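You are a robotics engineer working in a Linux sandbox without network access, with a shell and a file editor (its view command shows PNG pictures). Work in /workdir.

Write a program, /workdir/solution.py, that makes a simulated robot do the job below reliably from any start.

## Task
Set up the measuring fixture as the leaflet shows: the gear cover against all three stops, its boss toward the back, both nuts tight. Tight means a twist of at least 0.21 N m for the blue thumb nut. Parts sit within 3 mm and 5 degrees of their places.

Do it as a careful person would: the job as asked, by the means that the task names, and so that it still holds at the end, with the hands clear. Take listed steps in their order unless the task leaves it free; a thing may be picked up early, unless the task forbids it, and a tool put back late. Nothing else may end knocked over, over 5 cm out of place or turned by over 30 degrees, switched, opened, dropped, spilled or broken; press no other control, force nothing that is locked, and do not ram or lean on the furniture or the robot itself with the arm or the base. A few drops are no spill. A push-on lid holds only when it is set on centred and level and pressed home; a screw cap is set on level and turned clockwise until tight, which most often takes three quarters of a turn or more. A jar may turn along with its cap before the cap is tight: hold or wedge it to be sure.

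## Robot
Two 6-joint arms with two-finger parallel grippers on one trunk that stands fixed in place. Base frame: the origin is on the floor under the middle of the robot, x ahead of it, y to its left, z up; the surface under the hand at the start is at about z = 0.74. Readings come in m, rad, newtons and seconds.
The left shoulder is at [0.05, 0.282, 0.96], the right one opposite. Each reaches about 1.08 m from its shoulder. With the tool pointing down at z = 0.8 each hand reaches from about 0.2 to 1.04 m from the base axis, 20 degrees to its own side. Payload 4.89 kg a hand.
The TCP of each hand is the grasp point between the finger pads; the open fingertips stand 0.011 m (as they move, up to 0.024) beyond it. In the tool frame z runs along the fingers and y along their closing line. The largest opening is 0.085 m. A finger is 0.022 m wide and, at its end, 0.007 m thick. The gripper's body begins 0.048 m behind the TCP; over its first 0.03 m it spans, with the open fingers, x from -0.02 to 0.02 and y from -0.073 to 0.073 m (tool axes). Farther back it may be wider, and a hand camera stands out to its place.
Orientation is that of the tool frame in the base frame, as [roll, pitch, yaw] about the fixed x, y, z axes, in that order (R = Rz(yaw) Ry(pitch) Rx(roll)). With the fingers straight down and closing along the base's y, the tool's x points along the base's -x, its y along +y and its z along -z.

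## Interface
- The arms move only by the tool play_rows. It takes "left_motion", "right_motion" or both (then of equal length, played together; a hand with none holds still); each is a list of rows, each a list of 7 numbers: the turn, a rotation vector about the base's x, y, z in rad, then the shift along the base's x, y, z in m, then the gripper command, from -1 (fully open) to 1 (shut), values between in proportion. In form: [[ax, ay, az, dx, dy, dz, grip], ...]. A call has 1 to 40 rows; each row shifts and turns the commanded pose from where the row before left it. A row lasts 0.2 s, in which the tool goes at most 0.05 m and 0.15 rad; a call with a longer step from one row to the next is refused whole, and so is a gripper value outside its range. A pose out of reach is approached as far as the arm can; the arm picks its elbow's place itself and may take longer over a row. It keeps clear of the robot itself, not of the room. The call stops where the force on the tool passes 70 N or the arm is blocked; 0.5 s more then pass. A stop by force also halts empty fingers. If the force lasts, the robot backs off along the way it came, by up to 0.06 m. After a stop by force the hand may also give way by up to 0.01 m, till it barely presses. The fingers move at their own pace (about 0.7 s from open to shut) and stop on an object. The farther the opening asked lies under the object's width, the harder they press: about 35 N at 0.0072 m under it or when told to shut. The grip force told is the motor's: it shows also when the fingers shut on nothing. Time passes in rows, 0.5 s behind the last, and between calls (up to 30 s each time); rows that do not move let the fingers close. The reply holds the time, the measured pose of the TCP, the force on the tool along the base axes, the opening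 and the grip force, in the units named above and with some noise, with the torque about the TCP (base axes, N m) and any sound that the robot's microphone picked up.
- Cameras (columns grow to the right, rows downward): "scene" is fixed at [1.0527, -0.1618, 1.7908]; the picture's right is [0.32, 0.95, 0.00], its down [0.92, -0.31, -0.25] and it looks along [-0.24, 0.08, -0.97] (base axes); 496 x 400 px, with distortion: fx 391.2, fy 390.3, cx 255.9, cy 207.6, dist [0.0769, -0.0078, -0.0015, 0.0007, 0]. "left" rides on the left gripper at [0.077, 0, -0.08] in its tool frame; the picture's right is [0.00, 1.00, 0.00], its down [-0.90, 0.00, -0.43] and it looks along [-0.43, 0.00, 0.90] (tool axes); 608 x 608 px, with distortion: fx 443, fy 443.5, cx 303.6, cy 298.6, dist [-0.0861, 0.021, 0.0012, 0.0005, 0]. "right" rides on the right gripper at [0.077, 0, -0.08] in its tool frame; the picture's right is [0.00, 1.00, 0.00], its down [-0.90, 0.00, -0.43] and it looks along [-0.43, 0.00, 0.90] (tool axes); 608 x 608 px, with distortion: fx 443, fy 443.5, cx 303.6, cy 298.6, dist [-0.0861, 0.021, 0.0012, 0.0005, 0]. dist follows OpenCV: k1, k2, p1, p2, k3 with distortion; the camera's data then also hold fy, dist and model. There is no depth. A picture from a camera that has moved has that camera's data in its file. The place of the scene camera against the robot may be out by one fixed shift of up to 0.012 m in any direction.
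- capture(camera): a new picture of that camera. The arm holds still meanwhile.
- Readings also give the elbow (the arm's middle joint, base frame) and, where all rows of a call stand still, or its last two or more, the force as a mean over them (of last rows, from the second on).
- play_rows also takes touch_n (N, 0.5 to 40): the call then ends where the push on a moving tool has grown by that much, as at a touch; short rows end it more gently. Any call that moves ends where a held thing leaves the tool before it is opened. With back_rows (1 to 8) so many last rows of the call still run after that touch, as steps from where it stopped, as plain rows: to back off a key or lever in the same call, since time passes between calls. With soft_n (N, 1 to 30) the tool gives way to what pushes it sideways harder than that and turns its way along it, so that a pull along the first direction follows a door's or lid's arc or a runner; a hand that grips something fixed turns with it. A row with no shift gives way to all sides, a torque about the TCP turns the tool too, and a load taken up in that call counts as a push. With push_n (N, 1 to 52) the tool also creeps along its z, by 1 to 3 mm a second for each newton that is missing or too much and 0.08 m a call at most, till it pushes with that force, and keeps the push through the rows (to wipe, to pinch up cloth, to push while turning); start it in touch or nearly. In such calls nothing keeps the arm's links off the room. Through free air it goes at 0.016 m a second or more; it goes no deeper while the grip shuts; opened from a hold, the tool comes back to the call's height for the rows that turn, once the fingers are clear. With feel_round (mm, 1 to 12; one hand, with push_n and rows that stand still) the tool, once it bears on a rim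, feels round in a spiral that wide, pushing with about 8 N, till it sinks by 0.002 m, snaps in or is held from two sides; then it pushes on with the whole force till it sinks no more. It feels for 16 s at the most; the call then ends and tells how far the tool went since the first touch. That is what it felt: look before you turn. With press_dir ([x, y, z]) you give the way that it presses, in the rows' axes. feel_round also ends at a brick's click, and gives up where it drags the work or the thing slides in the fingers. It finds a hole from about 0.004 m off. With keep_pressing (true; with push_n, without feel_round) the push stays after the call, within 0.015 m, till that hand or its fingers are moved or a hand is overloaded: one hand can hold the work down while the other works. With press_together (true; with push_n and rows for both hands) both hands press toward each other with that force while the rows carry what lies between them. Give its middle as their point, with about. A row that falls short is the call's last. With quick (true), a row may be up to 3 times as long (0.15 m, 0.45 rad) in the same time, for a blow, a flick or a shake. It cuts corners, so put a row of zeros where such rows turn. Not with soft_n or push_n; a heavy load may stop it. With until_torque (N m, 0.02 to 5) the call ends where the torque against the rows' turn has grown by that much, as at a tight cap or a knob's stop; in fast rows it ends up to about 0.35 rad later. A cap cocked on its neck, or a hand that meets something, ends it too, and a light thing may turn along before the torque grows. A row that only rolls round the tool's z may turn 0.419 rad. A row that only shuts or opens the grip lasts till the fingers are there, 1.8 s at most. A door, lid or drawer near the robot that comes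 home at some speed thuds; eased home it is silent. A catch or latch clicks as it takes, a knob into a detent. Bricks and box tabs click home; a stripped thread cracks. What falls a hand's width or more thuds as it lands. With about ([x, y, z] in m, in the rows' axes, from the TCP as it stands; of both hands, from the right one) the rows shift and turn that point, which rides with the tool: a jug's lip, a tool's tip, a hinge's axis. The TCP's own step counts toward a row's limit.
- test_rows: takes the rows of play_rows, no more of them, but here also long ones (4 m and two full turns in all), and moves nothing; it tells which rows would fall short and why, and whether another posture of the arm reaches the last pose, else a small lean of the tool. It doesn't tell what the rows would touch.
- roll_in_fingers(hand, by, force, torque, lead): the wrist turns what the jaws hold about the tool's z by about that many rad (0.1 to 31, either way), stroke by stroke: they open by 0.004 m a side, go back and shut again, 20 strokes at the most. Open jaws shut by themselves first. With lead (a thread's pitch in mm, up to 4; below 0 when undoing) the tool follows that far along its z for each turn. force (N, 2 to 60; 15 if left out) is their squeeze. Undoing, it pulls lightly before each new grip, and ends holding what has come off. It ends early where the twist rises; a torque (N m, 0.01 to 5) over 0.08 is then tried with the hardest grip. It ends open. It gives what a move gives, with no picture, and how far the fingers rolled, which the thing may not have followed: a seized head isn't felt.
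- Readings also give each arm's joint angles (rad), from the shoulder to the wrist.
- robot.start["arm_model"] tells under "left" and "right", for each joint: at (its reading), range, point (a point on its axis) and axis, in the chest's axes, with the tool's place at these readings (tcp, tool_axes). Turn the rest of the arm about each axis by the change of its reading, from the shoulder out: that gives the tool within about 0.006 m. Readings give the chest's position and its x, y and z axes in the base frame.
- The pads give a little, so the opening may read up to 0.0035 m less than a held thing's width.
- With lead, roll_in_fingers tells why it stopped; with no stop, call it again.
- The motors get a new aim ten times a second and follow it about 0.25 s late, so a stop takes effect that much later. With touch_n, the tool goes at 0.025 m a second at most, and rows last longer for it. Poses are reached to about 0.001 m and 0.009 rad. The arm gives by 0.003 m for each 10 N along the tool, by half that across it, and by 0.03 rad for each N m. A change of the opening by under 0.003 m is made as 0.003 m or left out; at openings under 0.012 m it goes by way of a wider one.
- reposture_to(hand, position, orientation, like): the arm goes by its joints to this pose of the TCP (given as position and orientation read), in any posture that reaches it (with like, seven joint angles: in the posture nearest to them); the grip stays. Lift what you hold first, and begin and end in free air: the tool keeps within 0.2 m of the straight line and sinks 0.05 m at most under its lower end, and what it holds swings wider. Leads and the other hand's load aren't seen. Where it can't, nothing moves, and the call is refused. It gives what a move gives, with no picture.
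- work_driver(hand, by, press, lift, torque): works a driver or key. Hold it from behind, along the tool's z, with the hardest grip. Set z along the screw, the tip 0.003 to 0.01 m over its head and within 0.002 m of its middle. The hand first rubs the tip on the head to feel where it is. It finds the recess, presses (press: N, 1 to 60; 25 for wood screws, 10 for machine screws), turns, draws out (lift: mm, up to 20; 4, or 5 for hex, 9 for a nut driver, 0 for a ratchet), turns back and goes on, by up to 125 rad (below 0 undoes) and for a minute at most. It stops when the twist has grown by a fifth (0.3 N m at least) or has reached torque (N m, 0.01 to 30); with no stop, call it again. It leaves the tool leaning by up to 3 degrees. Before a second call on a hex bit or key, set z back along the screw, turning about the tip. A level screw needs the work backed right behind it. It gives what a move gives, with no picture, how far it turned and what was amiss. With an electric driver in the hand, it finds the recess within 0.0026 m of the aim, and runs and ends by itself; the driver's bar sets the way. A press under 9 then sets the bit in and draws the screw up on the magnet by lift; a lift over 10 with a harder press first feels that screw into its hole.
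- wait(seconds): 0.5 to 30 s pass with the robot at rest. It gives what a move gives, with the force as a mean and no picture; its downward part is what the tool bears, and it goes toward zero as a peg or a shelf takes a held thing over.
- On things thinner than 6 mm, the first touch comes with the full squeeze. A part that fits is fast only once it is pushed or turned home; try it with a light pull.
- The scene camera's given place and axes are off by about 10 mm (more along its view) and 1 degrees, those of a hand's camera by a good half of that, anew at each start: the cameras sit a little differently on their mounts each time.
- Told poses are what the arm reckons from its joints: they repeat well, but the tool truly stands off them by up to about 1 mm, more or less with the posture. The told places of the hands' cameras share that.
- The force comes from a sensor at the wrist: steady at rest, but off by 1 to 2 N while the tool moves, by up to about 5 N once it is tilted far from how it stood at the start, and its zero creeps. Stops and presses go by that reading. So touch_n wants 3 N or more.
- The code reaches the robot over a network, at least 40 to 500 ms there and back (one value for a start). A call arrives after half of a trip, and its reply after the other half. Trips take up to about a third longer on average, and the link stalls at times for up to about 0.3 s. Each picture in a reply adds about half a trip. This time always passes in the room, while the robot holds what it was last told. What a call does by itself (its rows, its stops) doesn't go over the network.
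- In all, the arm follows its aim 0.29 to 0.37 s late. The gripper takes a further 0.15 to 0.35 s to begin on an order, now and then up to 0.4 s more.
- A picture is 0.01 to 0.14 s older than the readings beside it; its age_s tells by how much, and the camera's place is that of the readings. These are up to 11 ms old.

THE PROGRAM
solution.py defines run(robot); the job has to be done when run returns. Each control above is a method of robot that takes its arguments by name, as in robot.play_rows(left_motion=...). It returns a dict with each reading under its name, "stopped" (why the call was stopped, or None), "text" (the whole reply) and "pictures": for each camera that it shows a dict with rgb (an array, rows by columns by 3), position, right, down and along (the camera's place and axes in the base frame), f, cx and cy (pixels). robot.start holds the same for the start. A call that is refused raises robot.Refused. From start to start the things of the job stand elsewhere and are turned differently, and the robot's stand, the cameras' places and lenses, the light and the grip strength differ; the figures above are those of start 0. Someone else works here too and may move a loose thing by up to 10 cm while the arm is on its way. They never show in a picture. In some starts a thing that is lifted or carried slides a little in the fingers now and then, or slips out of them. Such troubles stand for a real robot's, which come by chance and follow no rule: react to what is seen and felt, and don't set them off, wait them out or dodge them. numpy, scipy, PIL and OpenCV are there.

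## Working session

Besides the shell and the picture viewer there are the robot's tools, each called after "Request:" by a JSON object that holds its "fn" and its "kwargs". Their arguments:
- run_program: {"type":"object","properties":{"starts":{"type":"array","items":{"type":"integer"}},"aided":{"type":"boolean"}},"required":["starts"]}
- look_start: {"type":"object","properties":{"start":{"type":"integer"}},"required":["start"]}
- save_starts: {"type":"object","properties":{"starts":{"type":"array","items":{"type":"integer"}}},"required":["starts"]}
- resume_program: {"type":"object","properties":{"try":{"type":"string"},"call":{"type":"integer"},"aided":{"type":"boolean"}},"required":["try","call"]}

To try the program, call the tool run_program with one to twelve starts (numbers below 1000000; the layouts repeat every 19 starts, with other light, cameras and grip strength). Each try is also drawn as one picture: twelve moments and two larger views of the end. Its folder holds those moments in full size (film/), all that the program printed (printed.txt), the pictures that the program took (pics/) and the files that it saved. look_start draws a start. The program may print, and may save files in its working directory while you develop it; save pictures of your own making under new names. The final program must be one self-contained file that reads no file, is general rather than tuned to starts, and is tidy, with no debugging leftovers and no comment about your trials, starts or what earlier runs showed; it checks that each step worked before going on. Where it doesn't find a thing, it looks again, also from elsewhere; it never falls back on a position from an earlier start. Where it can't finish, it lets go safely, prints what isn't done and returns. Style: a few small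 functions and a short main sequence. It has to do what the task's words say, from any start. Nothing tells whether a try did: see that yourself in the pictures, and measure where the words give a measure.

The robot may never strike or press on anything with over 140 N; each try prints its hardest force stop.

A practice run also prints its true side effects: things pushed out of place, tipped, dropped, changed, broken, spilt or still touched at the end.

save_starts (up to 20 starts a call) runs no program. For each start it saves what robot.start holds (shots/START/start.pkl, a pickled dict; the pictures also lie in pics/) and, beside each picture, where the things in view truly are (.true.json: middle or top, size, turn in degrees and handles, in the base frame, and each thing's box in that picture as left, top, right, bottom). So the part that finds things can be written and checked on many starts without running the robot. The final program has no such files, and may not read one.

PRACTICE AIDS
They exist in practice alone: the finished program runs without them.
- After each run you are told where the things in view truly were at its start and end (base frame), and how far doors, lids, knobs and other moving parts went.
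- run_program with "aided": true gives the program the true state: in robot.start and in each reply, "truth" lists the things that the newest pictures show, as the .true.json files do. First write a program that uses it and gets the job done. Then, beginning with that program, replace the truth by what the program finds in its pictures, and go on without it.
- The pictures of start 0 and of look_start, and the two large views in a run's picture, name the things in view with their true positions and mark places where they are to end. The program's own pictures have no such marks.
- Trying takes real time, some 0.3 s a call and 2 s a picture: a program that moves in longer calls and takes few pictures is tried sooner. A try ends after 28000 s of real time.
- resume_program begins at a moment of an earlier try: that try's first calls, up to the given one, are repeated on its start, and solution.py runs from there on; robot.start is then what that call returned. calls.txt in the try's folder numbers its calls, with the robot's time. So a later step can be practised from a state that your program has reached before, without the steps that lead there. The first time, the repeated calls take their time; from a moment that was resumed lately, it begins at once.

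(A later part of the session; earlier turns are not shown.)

View /workdir/dev/a.png

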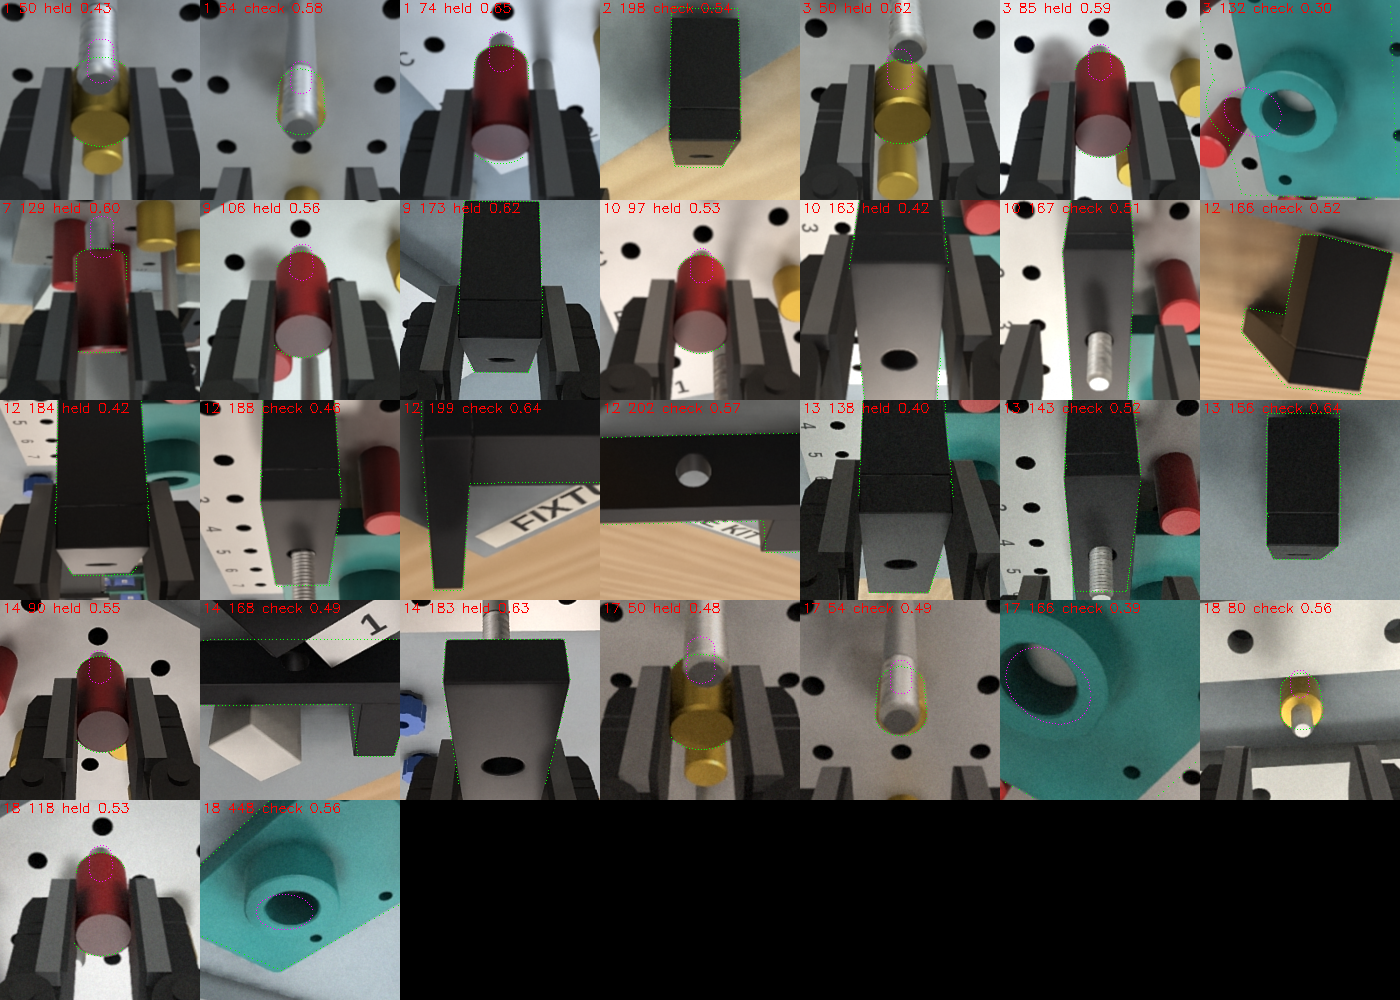

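```bash
cd /workdir/dev; cp -r src src_v1; cat t_plan.py; cat t_see.py; grep -A3 "^#143 " ../runs/012_start13/trace.txt | cut -c1-150; grep "^NUT" ../runs/012_start13/trace.txt | cut -c1-120 | tail -32
```

```text
from t_dry import *
W=pickle.load(open('worlds.pkl','rb'))
def goals(w):
    G=[(REST,frame(hole(n))) for n in RESTS]+[(STOP,frame(hole(n))) for n in STOPS]+[(COVER,frame((-3.5,-3,18),np.pi/2*Z))]
    G+=[(CLAMP,frame(hole(n),s*np.pi/2*Z)) for n,s in zip(STUDS,(1,-1))]+[(NUT,frame(hole(n)+47.5*Z)) for n in STUDS]
    return [(k,w.plate@g) for k,g in G]
def mk(i):
    w=World(Fake(i)); w.plate,w.leaflet,P=W[i]; w.doubt=0; w.parts=[Part(KINDS[k],F) for k,F in P]; return w
tilt=lambda F: round(np.degrees(np.arccos(np.clip(-F[2,2],-1,1))))
if __name__=='__main__':
  for i in map(int,sys.argv[1:]) if len(sys.argv)>1 else sorted(W):
    w=mk(i); t=time.time(); out=''
    for kind,goal in goals(w):
        for _ in range(4):
            try: p=best_move(w,kind,goal)
            except Mishap as e: out+=f' [{e}]'; break
            out+=f" {kind.name[:4]}:{p.hand.side[0]}{p.cost:.0f}({tilt(p.part.frame@p.hold)}>{tilt(p.place@p.grasp.frame)})"
            sk=0 if kind.round else norm(turn_between(p.hold,p.grasp.frame))
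            if p.cost>9: out+=f"w{p.grasp.width}/{p.opening}"+(f's{sk:.1f}' if sk>.01 else '')
            if p.cost<6: out=out[:out.rindex(' ')]+' .'

            p.part.frame=p.place
            if p.place is goal: p.part.done=True; break
            out+=f'@{(p.place[:3,3]-w.plate[:3,3]).round().astype(int)}'
    print(i,f'{time.time()-t:.0f}s',out,flush=True)
from lib import *
import main
out={}
for i in map(int,sys.argv[1:]) if len(sys.argv)>1 else sorted(SURVEYS):
    hs,S,V,P,L=surveyed(i); B=placed(P,KIT+leaflet_solids(L,0)); t=time.time(); parts=[]
    T=[x for x in truth(i) if x['name'][:2] in NAMES]
    Lt=[x for x in truth(i) if 'leaflet' in x['name']][0]
    off=P[:3,3]-(*PLATES[i],764); msg=[]
    for kind in KINDS:
        F=find_parts(kind,kind.count,V,parts,B); parts+=F
        if len(F)<kind.count: msg.append(f'MISSING {kind.name}')
        for p in F:
            c=apply(p.frame,np.array([CENTRE[kind]]))[0]-off
            x=min((x for x in T if NAMES[x['name'][:2]] is kind),key=lambda x:norm(np.array(x['centre'])*1000-c))
            e=c-np.array(x['centre'])*1000; tilt=np.degrees(np.arccos(p.frame[2,2].clip(-1,1)))
            dy=0 if kind.round else (yawof(p.frame)-x['yaw']+180)%360-180
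            bad=norm(e)>2 or abs(tilt-x['tilt'])>4 or abs(dy)>2 or p.fit[0]<.8
            msg.append(f"{kind.name[:4]}{'!'+str(e)+f' t{tilt-x['tilt']:.0f} y{dy:.0f}' if bad else f' {norm(e):.1f}'} ({p.fit[0]:.2f},{p.fit[1]})")
    print(i,f'{time.time()-t:.0f}s plate',off,round(P[1,0]*1000,1),'leaf',L[:2,3]-(np.array(Lt['centre'][:2])*1000+[96.5,0]-PLATES[i]),' '.join(msg))
    out[i]=(P,L,[(KINDS.index(p.kind),p.frame) for p in parts])
if len(sys.argv)==1: pickle.dump(out,open('worlds.pkl','wb'))
#143 capture right
check strap clamp 0.52 [-0.29  0.51 -0.03] [0.   0.03 2.02]
PLAN strap clamp right 18.6 22 52 [ 0.25 -0.01 -0.97] [-89.9  182.4  -26.47]
#144 t=293.8 r 1  p [800.1 -84.5 856.6] F [-0.2, 0.0, -0.2] [0.03, -0.05, -0.05] w 51.5  
NUT zeros [ 0.   -0.01 -0.02 -0.02 -0.01 -0.03 -0.01 -0.03] grip 26.2
NUT start 344 -0.01 27.9 (88.0, 0.812)
NUT step 345 0.12 27.9 (82.0, 0.812)
NUT step 346 0.14 27.9 (76.0, 0.812)
NUT step 347 0.16 27.9 (70.0, 0.812)
NUT step 348 0.2 27.9 (64.0, 0.812)
NUT step 349 0.16 27.9 (63.0, 0.812)
NUT step 350 0.12 27.6 (62.0, 0.812)
NUT step 351 0.15 27.3 (62.0, 0.812)
NUT step 352 0.24 27.3 (59.0, 0.812)
NUT step 353 0.26 27.3 (54.0, 0.812)
NUT step 354 0.3 27.6 (50.0, 0.812)
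NUT step 355 0.24 27.9 (49.0, 0.812)
NUT step 356 0.18 27.9 (48.0, 0.812)
NUT step 357 0.12 27.6 (48.0, 0.812)
NUT step 358 0.16 27.3 (48.0, 0.812)
NUT step 359 0.3 27.3 (47.0, 0.812)
NUT step 360 0.24 27.6 (46.0, 0.812)
NUT step 361 0.2 27.9 (46.0, 0.812)
NUT step 362 0.14 27.6 (46.0, 0.812)
NUT zeros [-0.01 -0.01 -0.02 -0.01 -0.02 -0.02 -0.02 -0.02] grip 26.0
NUT start 345 0.01 27.3 (68.0, 0.812)
NUT until 0.22 True 0 345 -0.24 27.3 (63.0, 0.812)
NUT until 0.28 True 1 346 -0.23 27.3 (60.0, 0.812)
NUT until 0.34 True 2 348 -0.24 27.3 (54.0, 0.812)
NUT until 0.4 True 2 350 -0.03 27.3 (52.0, 0.812)
NUT until 0.5 False 14 364 0.2 27.9 (49.0, 0.812)
NUT until 0.7 False 14 378 0.23 27.9 (46.0, 0.812)
```

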